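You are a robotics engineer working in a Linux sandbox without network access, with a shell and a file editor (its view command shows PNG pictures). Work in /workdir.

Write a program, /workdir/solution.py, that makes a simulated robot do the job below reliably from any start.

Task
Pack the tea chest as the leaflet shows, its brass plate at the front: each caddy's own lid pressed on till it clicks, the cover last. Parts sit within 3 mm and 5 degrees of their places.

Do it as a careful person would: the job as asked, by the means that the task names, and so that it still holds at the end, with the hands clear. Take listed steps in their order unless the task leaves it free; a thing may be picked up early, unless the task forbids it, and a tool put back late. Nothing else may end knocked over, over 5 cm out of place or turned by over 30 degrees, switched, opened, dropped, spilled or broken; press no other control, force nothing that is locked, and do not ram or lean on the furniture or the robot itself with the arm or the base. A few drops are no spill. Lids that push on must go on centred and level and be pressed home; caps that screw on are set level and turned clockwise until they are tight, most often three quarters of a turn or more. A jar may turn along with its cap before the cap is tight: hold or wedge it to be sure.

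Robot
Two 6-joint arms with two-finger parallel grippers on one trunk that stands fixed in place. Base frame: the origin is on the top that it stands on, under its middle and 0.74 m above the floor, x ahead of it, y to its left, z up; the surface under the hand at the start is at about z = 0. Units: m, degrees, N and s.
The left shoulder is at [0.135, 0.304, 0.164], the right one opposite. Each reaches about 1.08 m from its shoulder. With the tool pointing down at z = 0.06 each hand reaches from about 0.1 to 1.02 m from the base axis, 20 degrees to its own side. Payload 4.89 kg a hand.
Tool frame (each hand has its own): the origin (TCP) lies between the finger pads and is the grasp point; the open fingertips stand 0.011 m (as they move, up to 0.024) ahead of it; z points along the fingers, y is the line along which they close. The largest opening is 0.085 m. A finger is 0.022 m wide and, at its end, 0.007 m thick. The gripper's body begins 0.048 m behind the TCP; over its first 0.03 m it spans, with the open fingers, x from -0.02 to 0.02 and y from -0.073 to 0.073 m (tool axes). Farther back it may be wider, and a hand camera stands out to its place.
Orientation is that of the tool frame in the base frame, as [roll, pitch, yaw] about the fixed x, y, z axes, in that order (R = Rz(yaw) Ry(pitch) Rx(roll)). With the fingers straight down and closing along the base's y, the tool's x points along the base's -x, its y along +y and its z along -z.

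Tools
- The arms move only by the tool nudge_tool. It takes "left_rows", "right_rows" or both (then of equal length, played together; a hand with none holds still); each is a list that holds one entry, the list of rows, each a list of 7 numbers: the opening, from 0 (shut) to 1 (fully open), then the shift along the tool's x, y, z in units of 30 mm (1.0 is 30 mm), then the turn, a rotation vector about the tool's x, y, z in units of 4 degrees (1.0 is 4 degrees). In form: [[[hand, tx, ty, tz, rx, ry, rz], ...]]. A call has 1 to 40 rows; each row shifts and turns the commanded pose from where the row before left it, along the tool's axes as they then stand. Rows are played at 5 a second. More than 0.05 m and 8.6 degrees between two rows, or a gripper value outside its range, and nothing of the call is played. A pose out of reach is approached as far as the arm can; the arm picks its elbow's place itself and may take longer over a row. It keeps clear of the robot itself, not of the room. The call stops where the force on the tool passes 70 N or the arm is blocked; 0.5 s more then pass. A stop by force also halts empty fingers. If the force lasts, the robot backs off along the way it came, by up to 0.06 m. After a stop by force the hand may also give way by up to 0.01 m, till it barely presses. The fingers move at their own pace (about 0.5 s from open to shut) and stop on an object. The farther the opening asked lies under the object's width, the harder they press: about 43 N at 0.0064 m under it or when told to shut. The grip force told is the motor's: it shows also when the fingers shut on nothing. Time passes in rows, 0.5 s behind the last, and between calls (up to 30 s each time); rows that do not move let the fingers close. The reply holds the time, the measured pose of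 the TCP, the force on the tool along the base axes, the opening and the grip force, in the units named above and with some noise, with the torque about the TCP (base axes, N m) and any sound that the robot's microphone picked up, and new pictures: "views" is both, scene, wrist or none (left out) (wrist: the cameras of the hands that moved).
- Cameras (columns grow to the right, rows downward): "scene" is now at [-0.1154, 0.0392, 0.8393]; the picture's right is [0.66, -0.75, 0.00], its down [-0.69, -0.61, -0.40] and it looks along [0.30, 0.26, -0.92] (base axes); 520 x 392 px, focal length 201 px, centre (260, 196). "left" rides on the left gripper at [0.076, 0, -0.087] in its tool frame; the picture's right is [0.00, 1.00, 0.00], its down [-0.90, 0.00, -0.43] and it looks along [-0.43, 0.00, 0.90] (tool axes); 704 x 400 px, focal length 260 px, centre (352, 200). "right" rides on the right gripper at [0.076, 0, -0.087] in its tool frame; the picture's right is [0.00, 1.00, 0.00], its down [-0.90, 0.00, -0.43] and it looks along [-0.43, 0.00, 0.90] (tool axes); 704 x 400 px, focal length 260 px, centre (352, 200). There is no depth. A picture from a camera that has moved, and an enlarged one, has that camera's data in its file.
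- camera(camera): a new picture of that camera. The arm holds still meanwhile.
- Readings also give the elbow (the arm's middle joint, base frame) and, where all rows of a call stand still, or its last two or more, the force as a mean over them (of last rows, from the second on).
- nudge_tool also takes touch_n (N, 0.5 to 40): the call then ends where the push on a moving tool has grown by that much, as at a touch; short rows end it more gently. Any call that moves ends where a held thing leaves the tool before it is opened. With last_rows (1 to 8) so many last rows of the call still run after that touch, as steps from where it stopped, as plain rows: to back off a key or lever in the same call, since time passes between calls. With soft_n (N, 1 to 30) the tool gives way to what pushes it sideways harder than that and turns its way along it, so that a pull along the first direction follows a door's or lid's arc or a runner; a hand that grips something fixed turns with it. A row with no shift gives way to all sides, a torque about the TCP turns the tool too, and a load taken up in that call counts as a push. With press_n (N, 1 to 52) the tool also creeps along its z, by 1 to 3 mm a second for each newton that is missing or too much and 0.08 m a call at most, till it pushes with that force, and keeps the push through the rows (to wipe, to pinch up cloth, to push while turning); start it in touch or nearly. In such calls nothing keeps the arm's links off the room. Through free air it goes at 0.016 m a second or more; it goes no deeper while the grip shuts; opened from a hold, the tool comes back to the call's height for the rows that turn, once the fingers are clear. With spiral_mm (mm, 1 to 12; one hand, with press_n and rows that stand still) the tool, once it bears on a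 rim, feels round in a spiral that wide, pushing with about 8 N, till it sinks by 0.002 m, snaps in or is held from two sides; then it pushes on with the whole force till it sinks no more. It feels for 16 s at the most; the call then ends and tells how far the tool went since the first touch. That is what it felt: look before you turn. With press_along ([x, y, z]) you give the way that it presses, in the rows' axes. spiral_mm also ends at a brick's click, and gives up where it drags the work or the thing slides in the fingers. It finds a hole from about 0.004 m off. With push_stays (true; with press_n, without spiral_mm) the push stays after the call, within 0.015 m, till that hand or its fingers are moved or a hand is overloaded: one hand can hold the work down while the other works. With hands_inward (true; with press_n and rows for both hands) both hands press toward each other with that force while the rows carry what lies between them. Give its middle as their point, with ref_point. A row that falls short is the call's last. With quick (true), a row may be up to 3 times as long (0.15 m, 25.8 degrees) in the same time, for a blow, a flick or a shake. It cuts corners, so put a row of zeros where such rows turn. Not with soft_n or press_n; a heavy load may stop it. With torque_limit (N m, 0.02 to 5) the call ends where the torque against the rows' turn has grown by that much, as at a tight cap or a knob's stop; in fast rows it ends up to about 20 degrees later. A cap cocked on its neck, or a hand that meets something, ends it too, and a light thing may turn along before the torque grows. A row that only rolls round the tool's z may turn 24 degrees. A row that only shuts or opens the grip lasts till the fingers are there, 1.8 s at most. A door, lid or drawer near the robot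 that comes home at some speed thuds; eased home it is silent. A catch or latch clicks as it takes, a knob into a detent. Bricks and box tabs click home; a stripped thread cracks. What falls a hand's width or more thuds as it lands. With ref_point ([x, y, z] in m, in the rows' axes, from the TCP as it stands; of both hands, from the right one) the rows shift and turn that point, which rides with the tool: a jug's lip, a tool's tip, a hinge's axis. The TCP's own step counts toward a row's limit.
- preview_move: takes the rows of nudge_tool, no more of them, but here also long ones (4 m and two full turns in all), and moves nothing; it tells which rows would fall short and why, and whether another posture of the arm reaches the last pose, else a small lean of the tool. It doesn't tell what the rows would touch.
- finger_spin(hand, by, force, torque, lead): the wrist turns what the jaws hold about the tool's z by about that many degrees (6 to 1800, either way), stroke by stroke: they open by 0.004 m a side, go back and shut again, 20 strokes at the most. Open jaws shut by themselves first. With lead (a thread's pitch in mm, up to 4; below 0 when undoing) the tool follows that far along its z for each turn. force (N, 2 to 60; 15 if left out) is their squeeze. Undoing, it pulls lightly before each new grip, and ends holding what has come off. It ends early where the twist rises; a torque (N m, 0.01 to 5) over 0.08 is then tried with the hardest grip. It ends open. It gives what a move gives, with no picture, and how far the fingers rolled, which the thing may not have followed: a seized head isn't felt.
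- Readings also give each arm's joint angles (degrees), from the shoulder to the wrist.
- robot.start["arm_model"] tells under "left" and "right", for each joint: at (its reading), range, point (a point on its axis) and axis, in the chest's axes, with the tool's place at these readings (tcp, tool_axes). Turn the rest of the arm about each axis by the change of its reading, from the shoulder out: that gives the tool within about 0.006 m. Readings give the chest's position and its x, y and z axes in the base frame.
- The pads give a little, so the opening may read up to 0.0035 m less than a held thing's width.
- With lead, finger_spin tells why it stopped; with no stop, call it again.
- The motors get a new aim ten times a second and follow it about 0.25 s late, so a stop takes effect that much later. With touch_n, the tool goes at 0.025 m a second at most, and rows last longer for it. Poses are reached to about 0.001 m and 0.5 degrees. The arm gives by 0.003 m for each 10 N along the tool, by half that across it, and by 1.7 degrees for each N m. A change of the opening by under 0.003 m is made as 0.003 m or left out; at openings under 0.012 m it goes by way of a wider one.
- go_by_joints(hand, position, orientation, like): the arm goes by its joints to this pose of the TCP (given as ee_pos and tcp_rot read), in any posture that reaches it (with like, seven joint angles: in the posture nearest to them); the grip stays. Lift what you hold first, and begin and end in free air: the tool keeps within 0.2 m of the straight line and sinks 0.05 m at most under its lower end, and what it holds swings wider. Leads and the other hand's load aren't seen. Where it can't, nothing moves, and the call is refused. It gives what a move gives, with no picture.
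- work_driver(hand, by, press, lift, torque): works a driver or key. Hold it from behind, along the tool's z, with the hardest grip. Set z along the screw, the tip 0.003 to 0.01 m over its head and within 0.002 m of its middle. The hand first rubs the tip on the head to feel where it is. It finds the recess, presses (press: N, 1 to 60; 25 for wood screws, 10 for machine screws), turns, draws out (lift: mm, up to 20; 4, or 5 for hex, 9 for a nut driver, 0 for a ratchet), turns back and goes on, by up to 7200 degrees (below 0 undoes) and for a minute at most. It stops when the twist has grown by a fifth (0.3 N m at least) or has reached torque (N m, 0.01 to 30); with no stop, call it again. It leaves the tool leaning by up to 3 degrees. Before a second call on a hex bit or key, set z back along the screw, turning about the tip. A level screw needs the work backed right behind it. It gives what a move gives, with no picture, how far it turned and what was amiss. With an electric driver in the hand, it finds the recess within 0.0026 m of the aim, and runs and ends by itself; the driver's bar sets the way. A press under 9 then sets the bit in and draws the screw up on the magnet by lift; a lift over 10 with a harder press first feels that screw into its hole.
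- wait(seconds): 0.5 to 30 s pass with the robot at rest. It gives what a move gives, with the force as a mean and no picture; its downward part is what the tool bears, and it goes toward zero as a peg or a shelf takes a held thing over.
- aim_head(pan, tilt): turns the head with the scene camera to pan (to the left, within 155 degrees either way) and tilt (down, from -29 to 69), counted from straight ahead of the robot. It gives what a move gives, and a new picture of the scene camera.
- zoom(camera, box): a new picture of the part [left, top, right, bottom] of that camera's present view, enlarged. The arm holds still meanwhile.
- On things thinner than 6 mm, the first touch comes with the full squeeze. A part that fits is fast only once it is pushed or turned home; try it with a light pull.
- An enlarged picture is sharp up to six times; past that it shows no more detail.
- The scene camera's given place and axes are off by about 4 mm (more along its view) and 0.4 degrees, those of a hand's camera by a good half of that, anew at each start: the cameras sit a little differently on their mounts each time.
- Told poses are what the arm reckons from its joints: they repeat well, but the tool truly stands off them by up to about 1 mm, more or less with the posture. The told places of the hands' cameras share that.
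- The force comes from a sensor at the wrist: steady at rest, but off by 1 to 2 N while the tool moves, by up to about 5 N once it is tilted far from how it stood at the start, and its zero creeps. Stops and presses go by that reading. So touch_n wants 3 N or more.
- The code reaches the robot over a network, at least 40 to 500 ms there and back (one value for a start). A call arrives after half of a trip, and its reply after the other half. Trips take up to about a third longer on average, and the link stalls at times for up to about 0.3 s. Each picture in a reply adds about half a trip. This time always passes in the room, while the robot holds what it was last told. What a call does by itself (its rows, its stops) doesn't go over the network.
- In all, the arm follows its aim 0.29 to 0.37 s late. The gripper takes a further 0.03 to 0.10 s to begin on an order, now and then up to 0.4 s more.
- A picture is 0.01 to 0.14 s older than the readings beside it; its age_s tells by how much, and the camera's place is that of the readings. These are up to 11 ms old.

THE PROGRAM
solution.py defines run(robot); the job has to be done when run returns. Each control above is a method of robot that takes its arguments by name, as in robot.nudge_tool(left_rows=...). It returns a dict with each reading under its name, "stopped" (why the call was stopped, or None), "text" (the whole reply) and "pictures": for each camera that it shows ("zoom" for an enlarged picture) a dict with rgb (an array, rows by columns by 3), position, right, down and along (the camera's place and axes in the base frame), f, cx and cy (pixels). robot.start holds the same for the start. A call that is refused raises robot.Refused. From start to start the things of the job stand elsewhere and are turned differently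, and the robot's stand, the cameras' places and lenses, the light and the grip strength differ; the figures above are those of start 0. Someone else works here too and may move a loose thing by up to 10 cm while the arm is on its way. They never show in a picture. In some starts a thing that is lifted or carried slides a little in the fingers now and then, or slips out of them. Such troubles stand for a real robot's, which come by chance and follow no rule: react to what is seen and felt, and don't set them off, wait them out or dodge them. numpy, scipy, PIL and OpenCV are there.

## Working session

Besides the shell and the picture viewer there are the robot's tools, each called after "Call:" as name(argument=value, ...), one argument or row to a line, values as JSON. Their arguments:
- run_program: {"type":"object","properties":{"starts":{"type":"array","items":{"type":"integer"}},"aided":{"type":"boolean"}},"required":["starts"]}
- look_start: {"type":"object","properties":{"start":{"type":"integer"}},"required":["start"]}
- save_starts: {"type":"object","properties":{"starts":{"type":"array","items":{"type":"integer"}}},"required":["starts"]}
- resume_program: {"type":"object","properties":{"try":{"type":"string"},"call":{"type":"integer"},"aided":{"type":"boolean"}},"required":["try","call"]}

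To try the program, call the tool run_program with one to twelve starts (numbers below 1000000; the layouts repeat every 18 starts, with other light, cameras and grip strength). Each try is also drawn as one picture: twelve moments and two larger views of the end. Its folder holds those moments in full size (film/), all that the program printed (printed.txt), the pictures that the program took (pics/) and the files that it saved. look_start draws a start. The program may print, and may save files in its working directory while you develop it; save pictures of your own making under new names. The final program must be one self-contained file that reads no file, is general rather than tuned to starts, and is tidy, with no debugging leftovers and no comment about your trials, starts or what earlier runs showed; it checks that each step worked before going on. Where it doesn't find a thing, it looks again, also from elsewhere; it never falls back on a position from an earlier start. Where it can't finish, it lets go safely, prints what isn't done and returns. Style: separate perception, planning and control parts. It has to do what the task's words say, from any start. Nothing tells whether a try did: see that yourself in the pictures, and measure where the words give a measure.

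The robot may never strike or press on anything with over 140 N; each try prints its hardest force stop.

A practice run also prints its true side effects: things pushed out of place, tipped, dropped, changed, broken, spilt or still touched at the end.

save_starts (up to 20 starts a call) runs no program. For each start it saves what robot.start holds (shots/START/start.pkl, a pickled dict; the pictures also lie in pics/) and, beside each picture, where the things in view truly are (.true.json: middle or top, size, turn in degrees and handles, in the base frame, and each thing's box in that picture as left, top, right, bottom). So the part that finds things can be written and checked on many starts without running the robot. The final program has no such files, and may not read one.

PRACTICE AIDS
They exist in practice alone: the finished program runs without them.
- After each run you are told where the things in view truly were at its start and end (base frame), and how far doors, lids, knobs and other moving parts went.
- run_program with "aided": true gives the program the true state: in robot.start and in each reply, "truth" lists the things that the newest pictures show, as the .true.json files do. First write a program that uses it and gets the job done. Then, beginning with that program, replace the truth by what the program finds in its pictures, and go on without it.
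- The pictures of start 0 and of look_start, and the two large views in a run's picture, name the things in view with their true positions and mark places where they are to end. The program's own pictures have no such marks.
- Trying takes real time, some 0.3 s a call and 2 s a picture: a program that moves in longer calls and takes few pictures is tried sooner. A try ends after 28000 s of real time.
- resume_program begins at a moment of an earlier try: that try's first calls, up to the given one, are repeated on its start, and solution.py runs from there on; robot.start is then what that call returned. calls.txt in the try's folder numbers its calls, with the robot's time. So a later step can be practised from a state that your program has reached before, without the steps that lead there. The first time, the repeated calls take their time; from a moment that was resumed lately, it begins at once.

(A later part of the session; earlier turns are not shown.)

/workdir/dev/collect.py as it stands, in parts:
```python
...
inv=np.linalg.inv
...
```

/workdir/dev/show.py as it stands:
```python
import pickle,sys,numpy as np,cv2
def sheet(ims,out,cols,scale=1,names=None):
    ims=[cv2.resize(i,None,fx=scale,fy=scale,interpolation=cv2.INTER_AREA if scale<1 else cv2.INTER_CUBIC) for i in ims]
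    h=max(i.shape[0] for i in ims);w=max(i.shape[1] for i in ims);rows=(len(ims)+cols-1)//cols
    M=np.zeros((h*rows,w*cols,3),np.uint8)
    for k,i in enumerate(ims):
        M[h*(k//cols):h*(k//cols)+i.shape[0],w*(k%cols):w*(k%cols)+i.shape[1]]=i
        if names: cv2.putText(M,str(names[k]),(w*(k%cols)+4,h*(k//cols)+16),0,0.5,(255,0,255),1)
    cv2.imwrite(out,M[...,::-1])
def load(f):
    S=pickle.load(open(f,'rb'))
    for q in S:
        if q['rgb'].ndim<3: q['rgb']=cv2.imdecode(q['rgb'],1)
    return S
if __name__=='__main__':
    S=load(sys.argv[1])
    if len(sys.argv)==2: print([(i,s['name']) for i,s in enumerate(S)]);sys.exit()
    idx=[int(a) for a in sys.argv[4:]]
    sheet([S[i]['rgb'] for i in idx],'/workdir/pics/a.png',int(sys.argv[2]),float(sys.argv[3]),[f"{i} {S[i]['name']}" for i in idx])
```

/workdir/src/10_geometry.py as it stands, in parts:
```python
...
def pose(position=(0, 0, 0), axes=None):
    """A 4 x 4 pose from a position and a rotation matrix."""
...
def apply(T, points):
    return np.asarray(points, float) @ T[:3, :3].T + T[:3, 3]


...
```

```bash
cd /workdir
cat > dev/data.py <<'E'
import sys,glob,pickle
sys.path.insert(0,'/workdir/dev')
from show import *
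DIRS={int(d.split('start')[1]):d for d in sorted(glob.glob('/workdir/runs/01[678]_start*'))}
def shots(s): return load(DIRS[s]+'/shots.pkl')
E
python3 - <<'E'
import sys;sys.path.insert(0,'/workdir/dev')
from data import *
ims=[shots(s)[0]['rgb'] for s in sorted(DIRS)]
sheet(ims,'/workdir/pics/a.png',4,0.9,sorted(DIRS))
ims=[];N=[]
for s in (0,1,6,9,10):
    for q in shots(s):
        if q['name'] in (('survey0.2,0.2','survey0.2,0.62') if s in(0,1,9) else ('survey0.2,-0.2','survey0.34,-0.2')): ims.append(q['rgb']);N.append(f"{s} {q['name']}")
sheet(ims,'/workdir/pics/b.png',2,1,N)
E
```

```text
(no output)
```

View /workdir/pics/a.png

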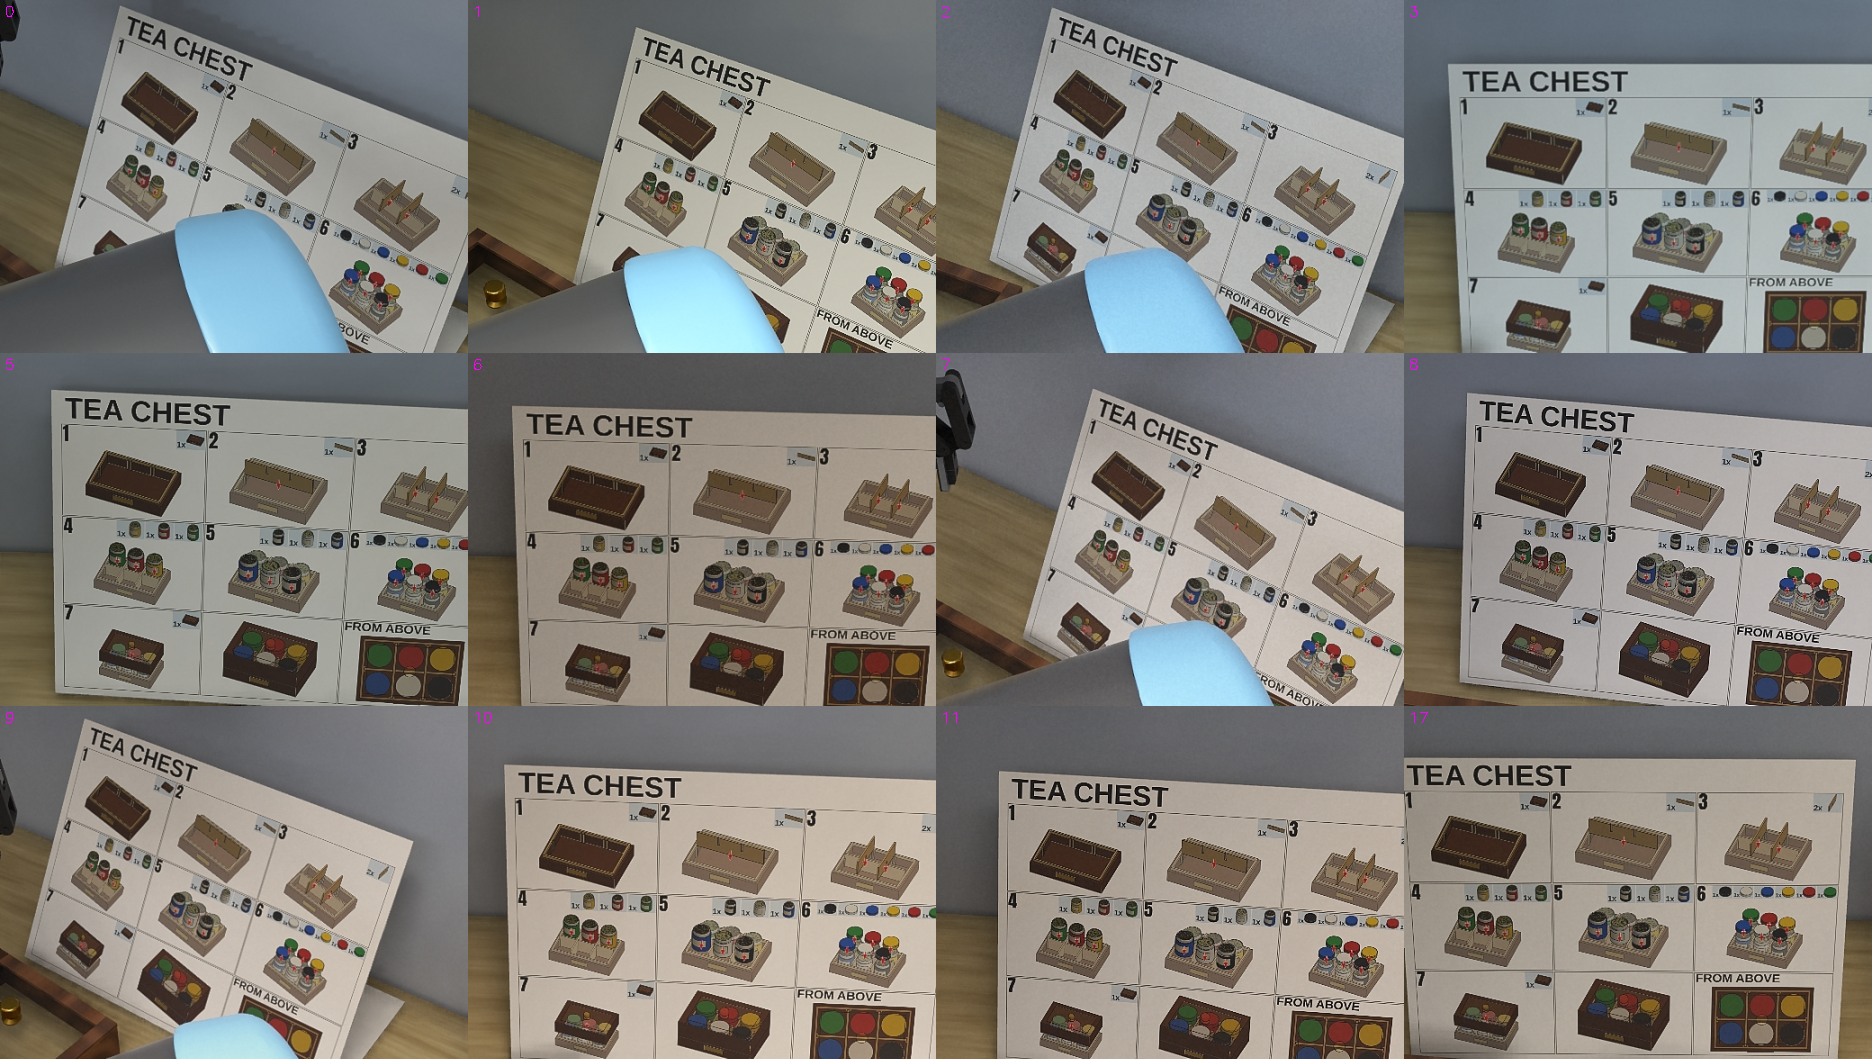

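View /workdir/pics/b.png

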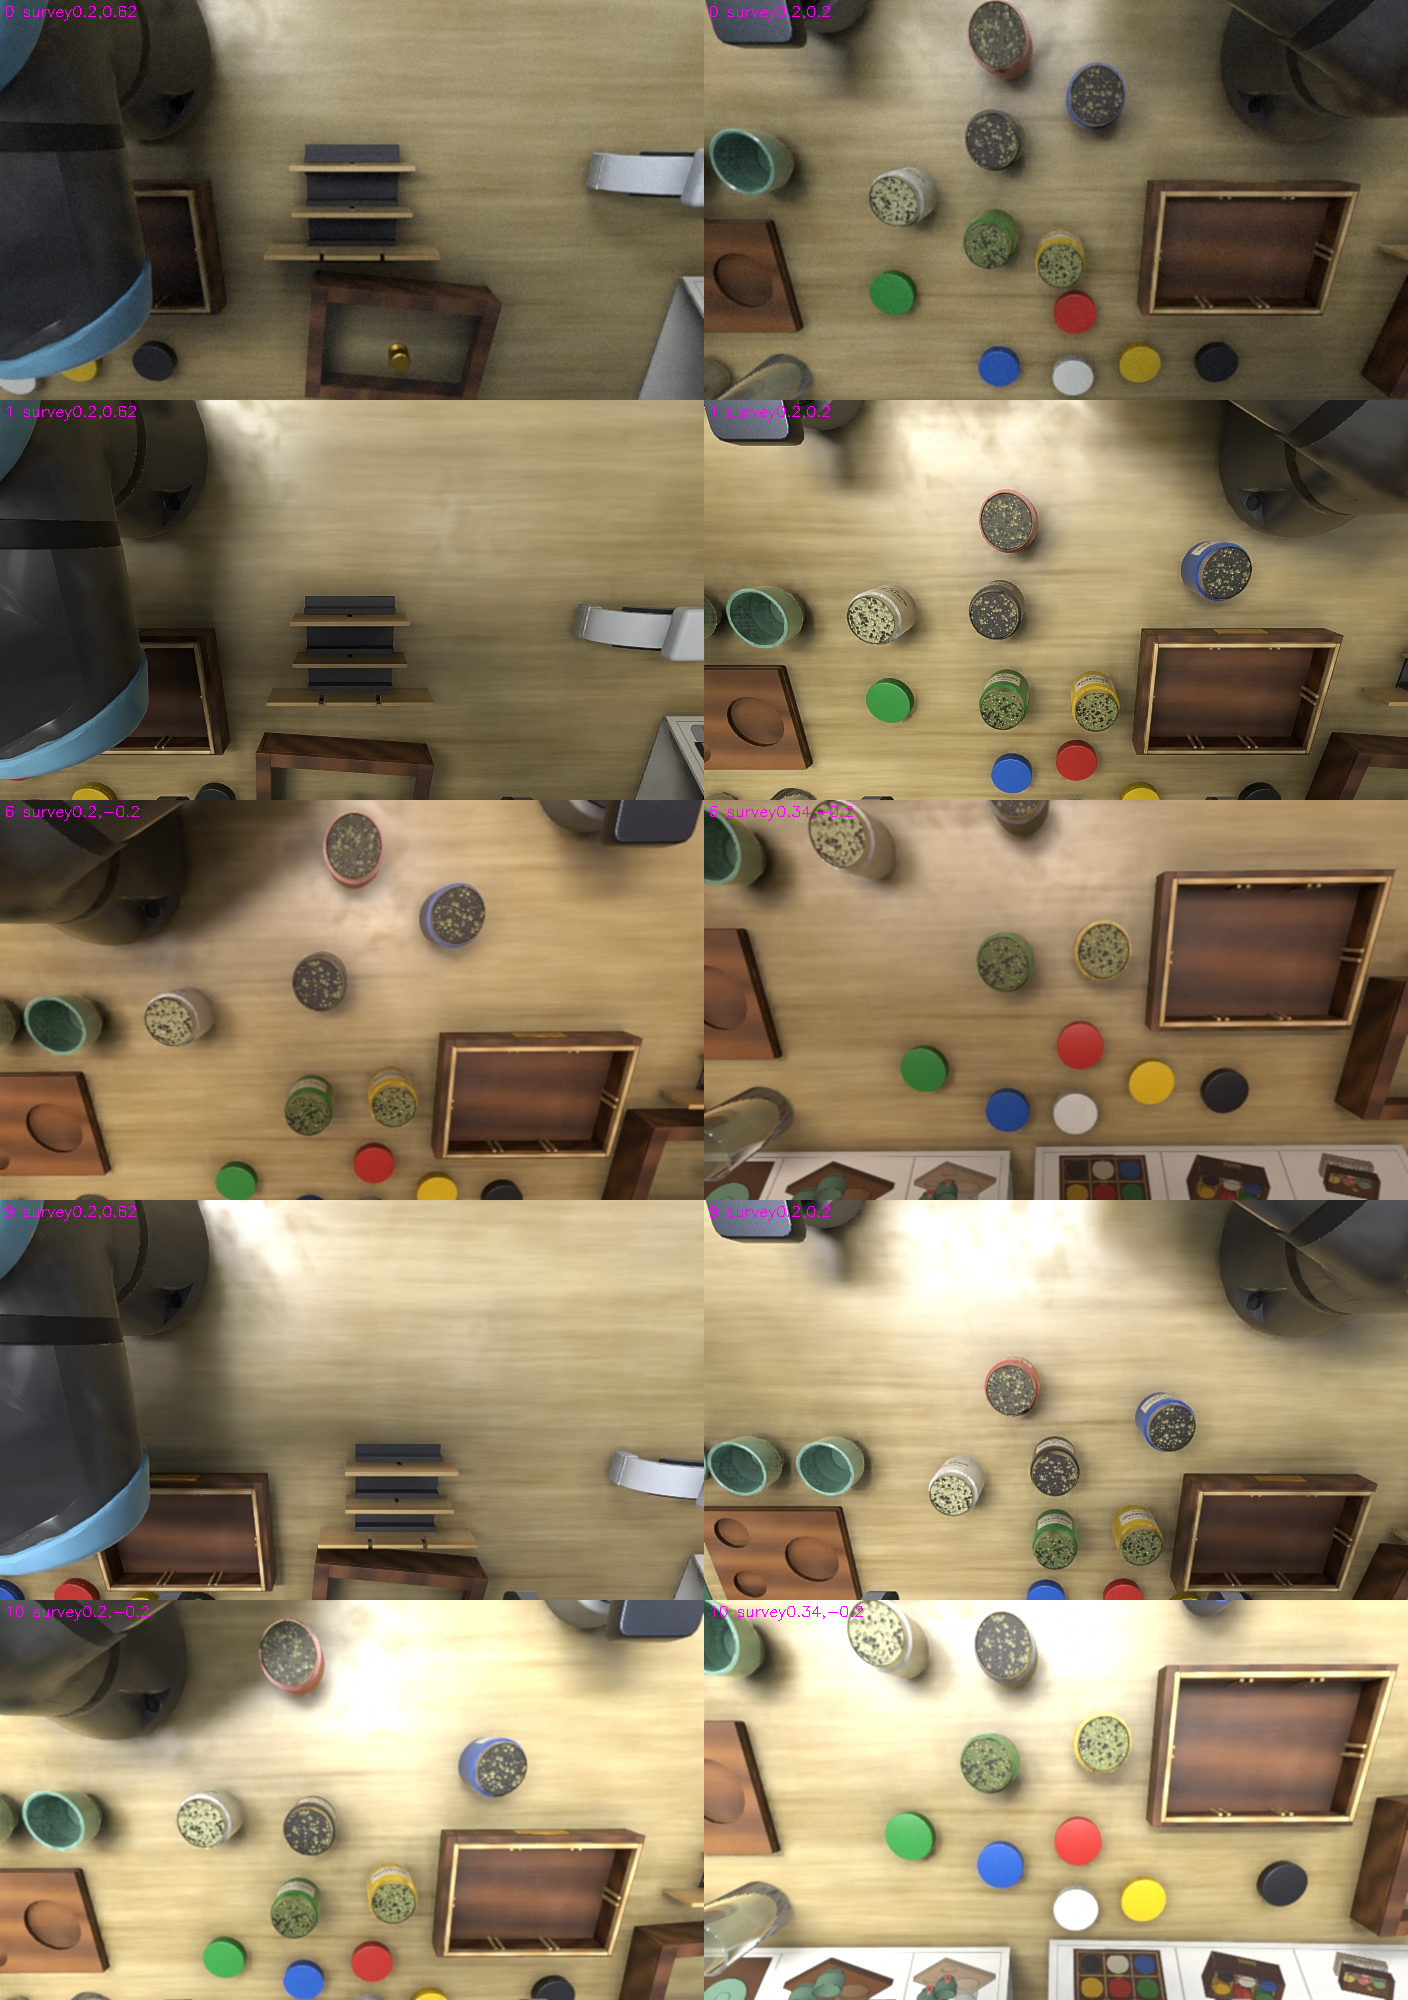

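```bash
cd /workdir
python3 - <<'E'
import sys;sys.path.insert(0,'/workdir/dev')
from data import *
ims=[]
def proj(q,P):
    d=np.array(P)-q['position'];return q['cx']+q['f']*(d@q['right'])/(d@q['along']),q['cy']+q['f']*(d@q['down'])/(d@q['along'])
for s in (1,6,10,0):
    S=shots(s)
    for nm in ('white tea caddy','yellow tea caddy','black tea caddy','white caddy lid','yellow caddy lid'):
        q=[q for q in S if q['name']==nm]
        if not q: q=[q for q in S if q['name']=='green tea caddy']
        q=q[0];t=[t for t in q['truth'] if t['name']==q['name']][0]
        u,v=proj(q,np.array(t['centre'])+[0,0,0.008*('tea' in nm)])
        ims.append(cv2.resize(cv2.getRectSubPix(q['rgb'],(180,210),(u,v)),None,fx=2,fy=2,interpolation=cv2.INTER_CUBIC))
sheet(ims,'/workdir/pics/a.png',5,1)
E
```

```text
(no output)
```

View /workdir/pics/a.png

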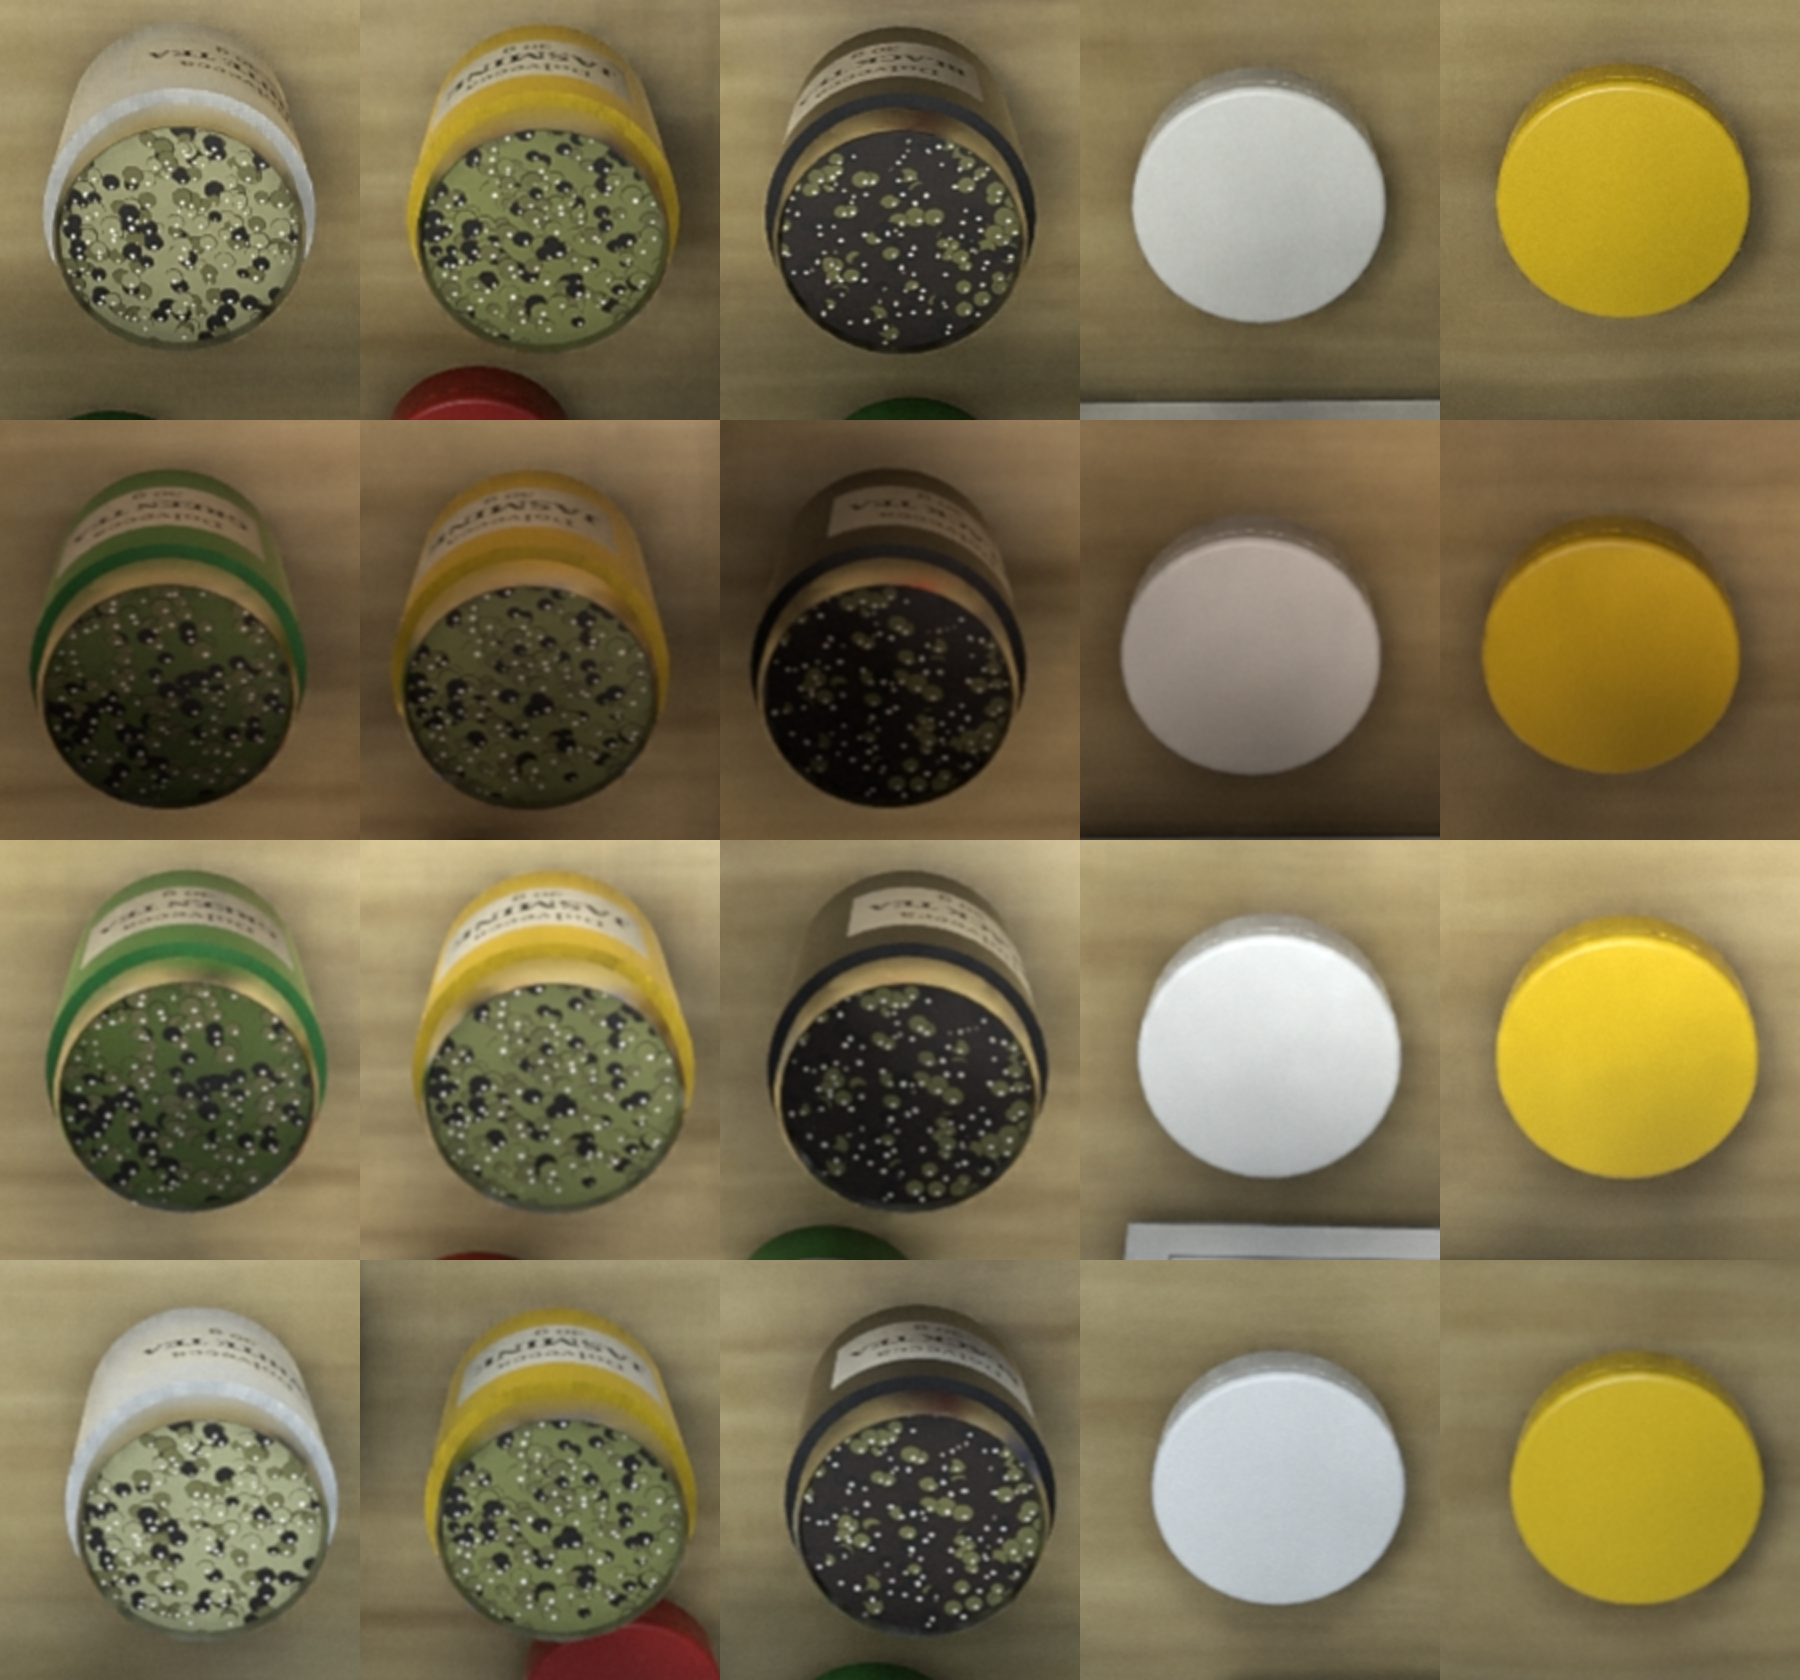

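```bash
cd /workdir; cat > src/00_header.py <<'E'
"""Pack the tea chest as its leaflet shows: dividers, caddies, lids, cover.

The parts of this file: geometry, shapes, the kit, perception, planning, control, the job.
Lengths are in metres, angles in degrees and forces in newtons. A pose is a 4 x 4 matrix in
the base frame. A thing's own origin is the middle of its foot, and its front faces its own -x.
"""
from dataclasses import dataclass, field, replace
from itertools import product

import cv2
import numpy as np
from numpy.linalg import inv, norm
from scipy.ndimage import maximum_filter1d, uniform_filter1d
from scipy.optimize import least_squares
from scipy.spatial.transform import Rotation

MM = 0.001
FINGERS_DOWN = np.diag([-1.0, 1.0, -1.0])
E
cat > src/20_shapes.py <<'E'


# ---------------------------------------------------------------- shapes

class Block:
    """A box in a thing's own axes, given in mm.

    shade tells whether it looks lighter (1) or darker (-1) than what lies behind it, 0 if that
    varies, and None if its outline is not to be looked for.
    """

    def __init__(self, x, y, z, shade=None):
        self.low, self.high = np.sort(np.array([x, y, z], float), axis=1).T * MM
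        self.shade = shade

    def corners(self):
        return np.array(list(product(*zip(self.low, self.high))))

    def distance(self, points):
        beyond = np.maximum(self.low - points, points - self.high)
        return norm(np.maximum(beyond, 0), axis=-1) + np.minimum(beyond.max(axis=-1), 0)

    def hides(self, eye, points):
        rays = points - eye + 1e-12
        a, b = (self.low + SKIN - eye) / rays, (self.high - SKIN - eye) / rays
        enter, leave = np.minimum(a, b).max(axis=1), np.maximum(a, b).min(axis=1)
        return (enter < leave) & (enter < 1) & (leave > 0)

    def outline(self, eye):
        """Points on the silhouette, its direction there, and the direction toward the inside."""
        ends, faces = (self.low, self.high), (eye < self.low, eye > self.high)
        for along, i, j in product(range(3), (0, 1), (0, 1)):
            a, b = (along + 1) % 3, (along + 2) % 3
            if faces[i][a] == faces[j][b]:
                continue
            length = self.high[along] - self.low[along]
            count = max(2, round(length / EDGE_STEP))
            points, direction, inward = np.zeros((3, count, 3))
            points[:, along] = self.low[along] + length * (np.arange(count) + 0.5) / count
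            points[:, a], points[:, b] = ends[i][a], ends[j][b]
            direction[:, along] = 1
            inward[:, a], inward[:, b] = 1 - 2 * i, 1 - 2 * j
            yield points, direction, inward


class Drum:
    """A cylinder round a thing's own z axis, given in mm."""

    def __init__(self, radius, z, shade=None):
        self.radius, self.bottom, self.top = radius * MM, z[0] * MM, z[1] * MM
        self.shade = shade

    def corners(self):
        return np.vstack([ring(self.radius, z, 12) for z in (self.bottom, self.top)])

    def distance(self, points):
        beyond = np.stack([norm(points[..., :2], axis=-1) - self.radius,
                           np.maximum(self.bottom - points[..., 2], points[..., 2] - self.top)], -1)
        return norm(np.maximum(beyond, 0), axis=-1) + np.minimum(beyond.max(axis=-1), 0)

    def hides(self, eye, points):
        rays = points - eye + 1e-12
        a, b = [(z - eye[2]) / rays[:, 2] for z in (self.bottom + SKIN, self.top - SKIN)]
        enter, leave = np.maximum(np.minimum(a, b), 0), np.minimum(np.maximum(a, b), 1)
        nearest = np.clip(-(rays[:, :2] @ eye[:2]) / (rays[:, :2] ** 2).sum(axis=1), enter, leave)
        passing = norm(eye[:2] + nearest[:, None] * rays[:, :2], axis=1)
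        return (enter < leave) & (passing < self.radius - SKIN)

    def outline(self, eye):
        """Points on the rims and flanks in sight, their direction, and the way toward the inside."""
        outward = ring(1.0, 0.0, 2 * round(np.pi * self.radius / EDGE_STEP))
        near_side = outward @ eye > self.radius
        for z, open_to_eye in ((self.top, eye[2] > self.top), (self.bottom, eye[2] < self.bottom)):
            shown = outward[near_side | open_to_eye]
            yield shown * self.radius + (0, 0, z), np.cross((0, 0, 1), shown), -shown
        if norm(eye[:2]) > self.radius:
            heights = np.arange(self.bottom + EDGE_STEP / 2, self.top, EDGE_STEP)
            for side in (-1, 1):
                angle = np.arctan2(eye[1], eye[0]) + side * np.arccos(self.radius / norm(eye[:2]))
                flank = np.tile((np.cos(angle), np.sin(angle), 0), (len(heights), 1))
                up = np.tile((0.0, 0.0, 1.0), (len(heights), 1))
                yield flank * self.radius + up * heights[:, None], up, -flank


SKIN = 0.3 * MM         # a solid does not hide what lies this near its surface
EDGE_STEP = 2.5 * MM    # between the points of an outline


def ring(radius, z, count):
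    angles = np.arange(count) * 2 * np.pi / count
    return np.column_stack([radius * np.cos(angles), radius * np.sin(angles), np.full(count, z)])


def frame(inner, outer, z, shade=None):
    """The four bars of a rectangular frame, from its half sizes."""
    return ([Block((s * inner[0], s * outer[0]), (-outer[1], outer[1]), z, shade) for s in (-1, 1)]
            + [Block((-outer[0], outer[0]), (s * inner[1], s * outer[1]), z, shade) for s in (-1, 1)])
E
cat > dev/core0.py <<'E'
import sys;sys.path.insert(0,'/workdir/dev')
for f in ('00_header','10_geometry','20_shapes'): exec(open(f'/workdir/src/{f}.py').read())
from data import *
def cam(q):
    u,_,v=np.linalg.svd(np.column_stack([q['right'],q['down'],q['along']]));return pose(q['position'],u@v)
def proj(q,P):
    c=apply(inv(cam(q)),P);return c[...,:2]/c[...,2:]*q['f']+(q['cx'],q['cy'])
def planv(q,T,z,hx,hy,res):
    X,Y=np.meshgrid(np.arange(-hx,hx,res),np.arange(-hy,hy,res),indexing='ij')
    uv=proj(q,apply(T,np.stack([X,Y,0*X+z],-1))).astype('f4')-0.5
    return cv2.remap(q['rgb'],uv[...,0],uv[...,1],cv2.INTER_CUBIC)
E
python3 - <<'E'
exec(open('/workdir/dev/core0.py').read())
ims=[]
for s in (1,10):
    S=shots(s)
    for nm in ('cover0','rack0','rack90'):
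        q=[q for q in S if q['name']==nm][0];ims.append(q['rgb'])
S=load('/workdir/runs/014_start4/shots.pkl')
ims+=[S[0]['rgb'],S[17]['rgb']]
sheet(ims,'/workdir/pics/a.png',2,1.2)
E
```

```text
(no output)
```

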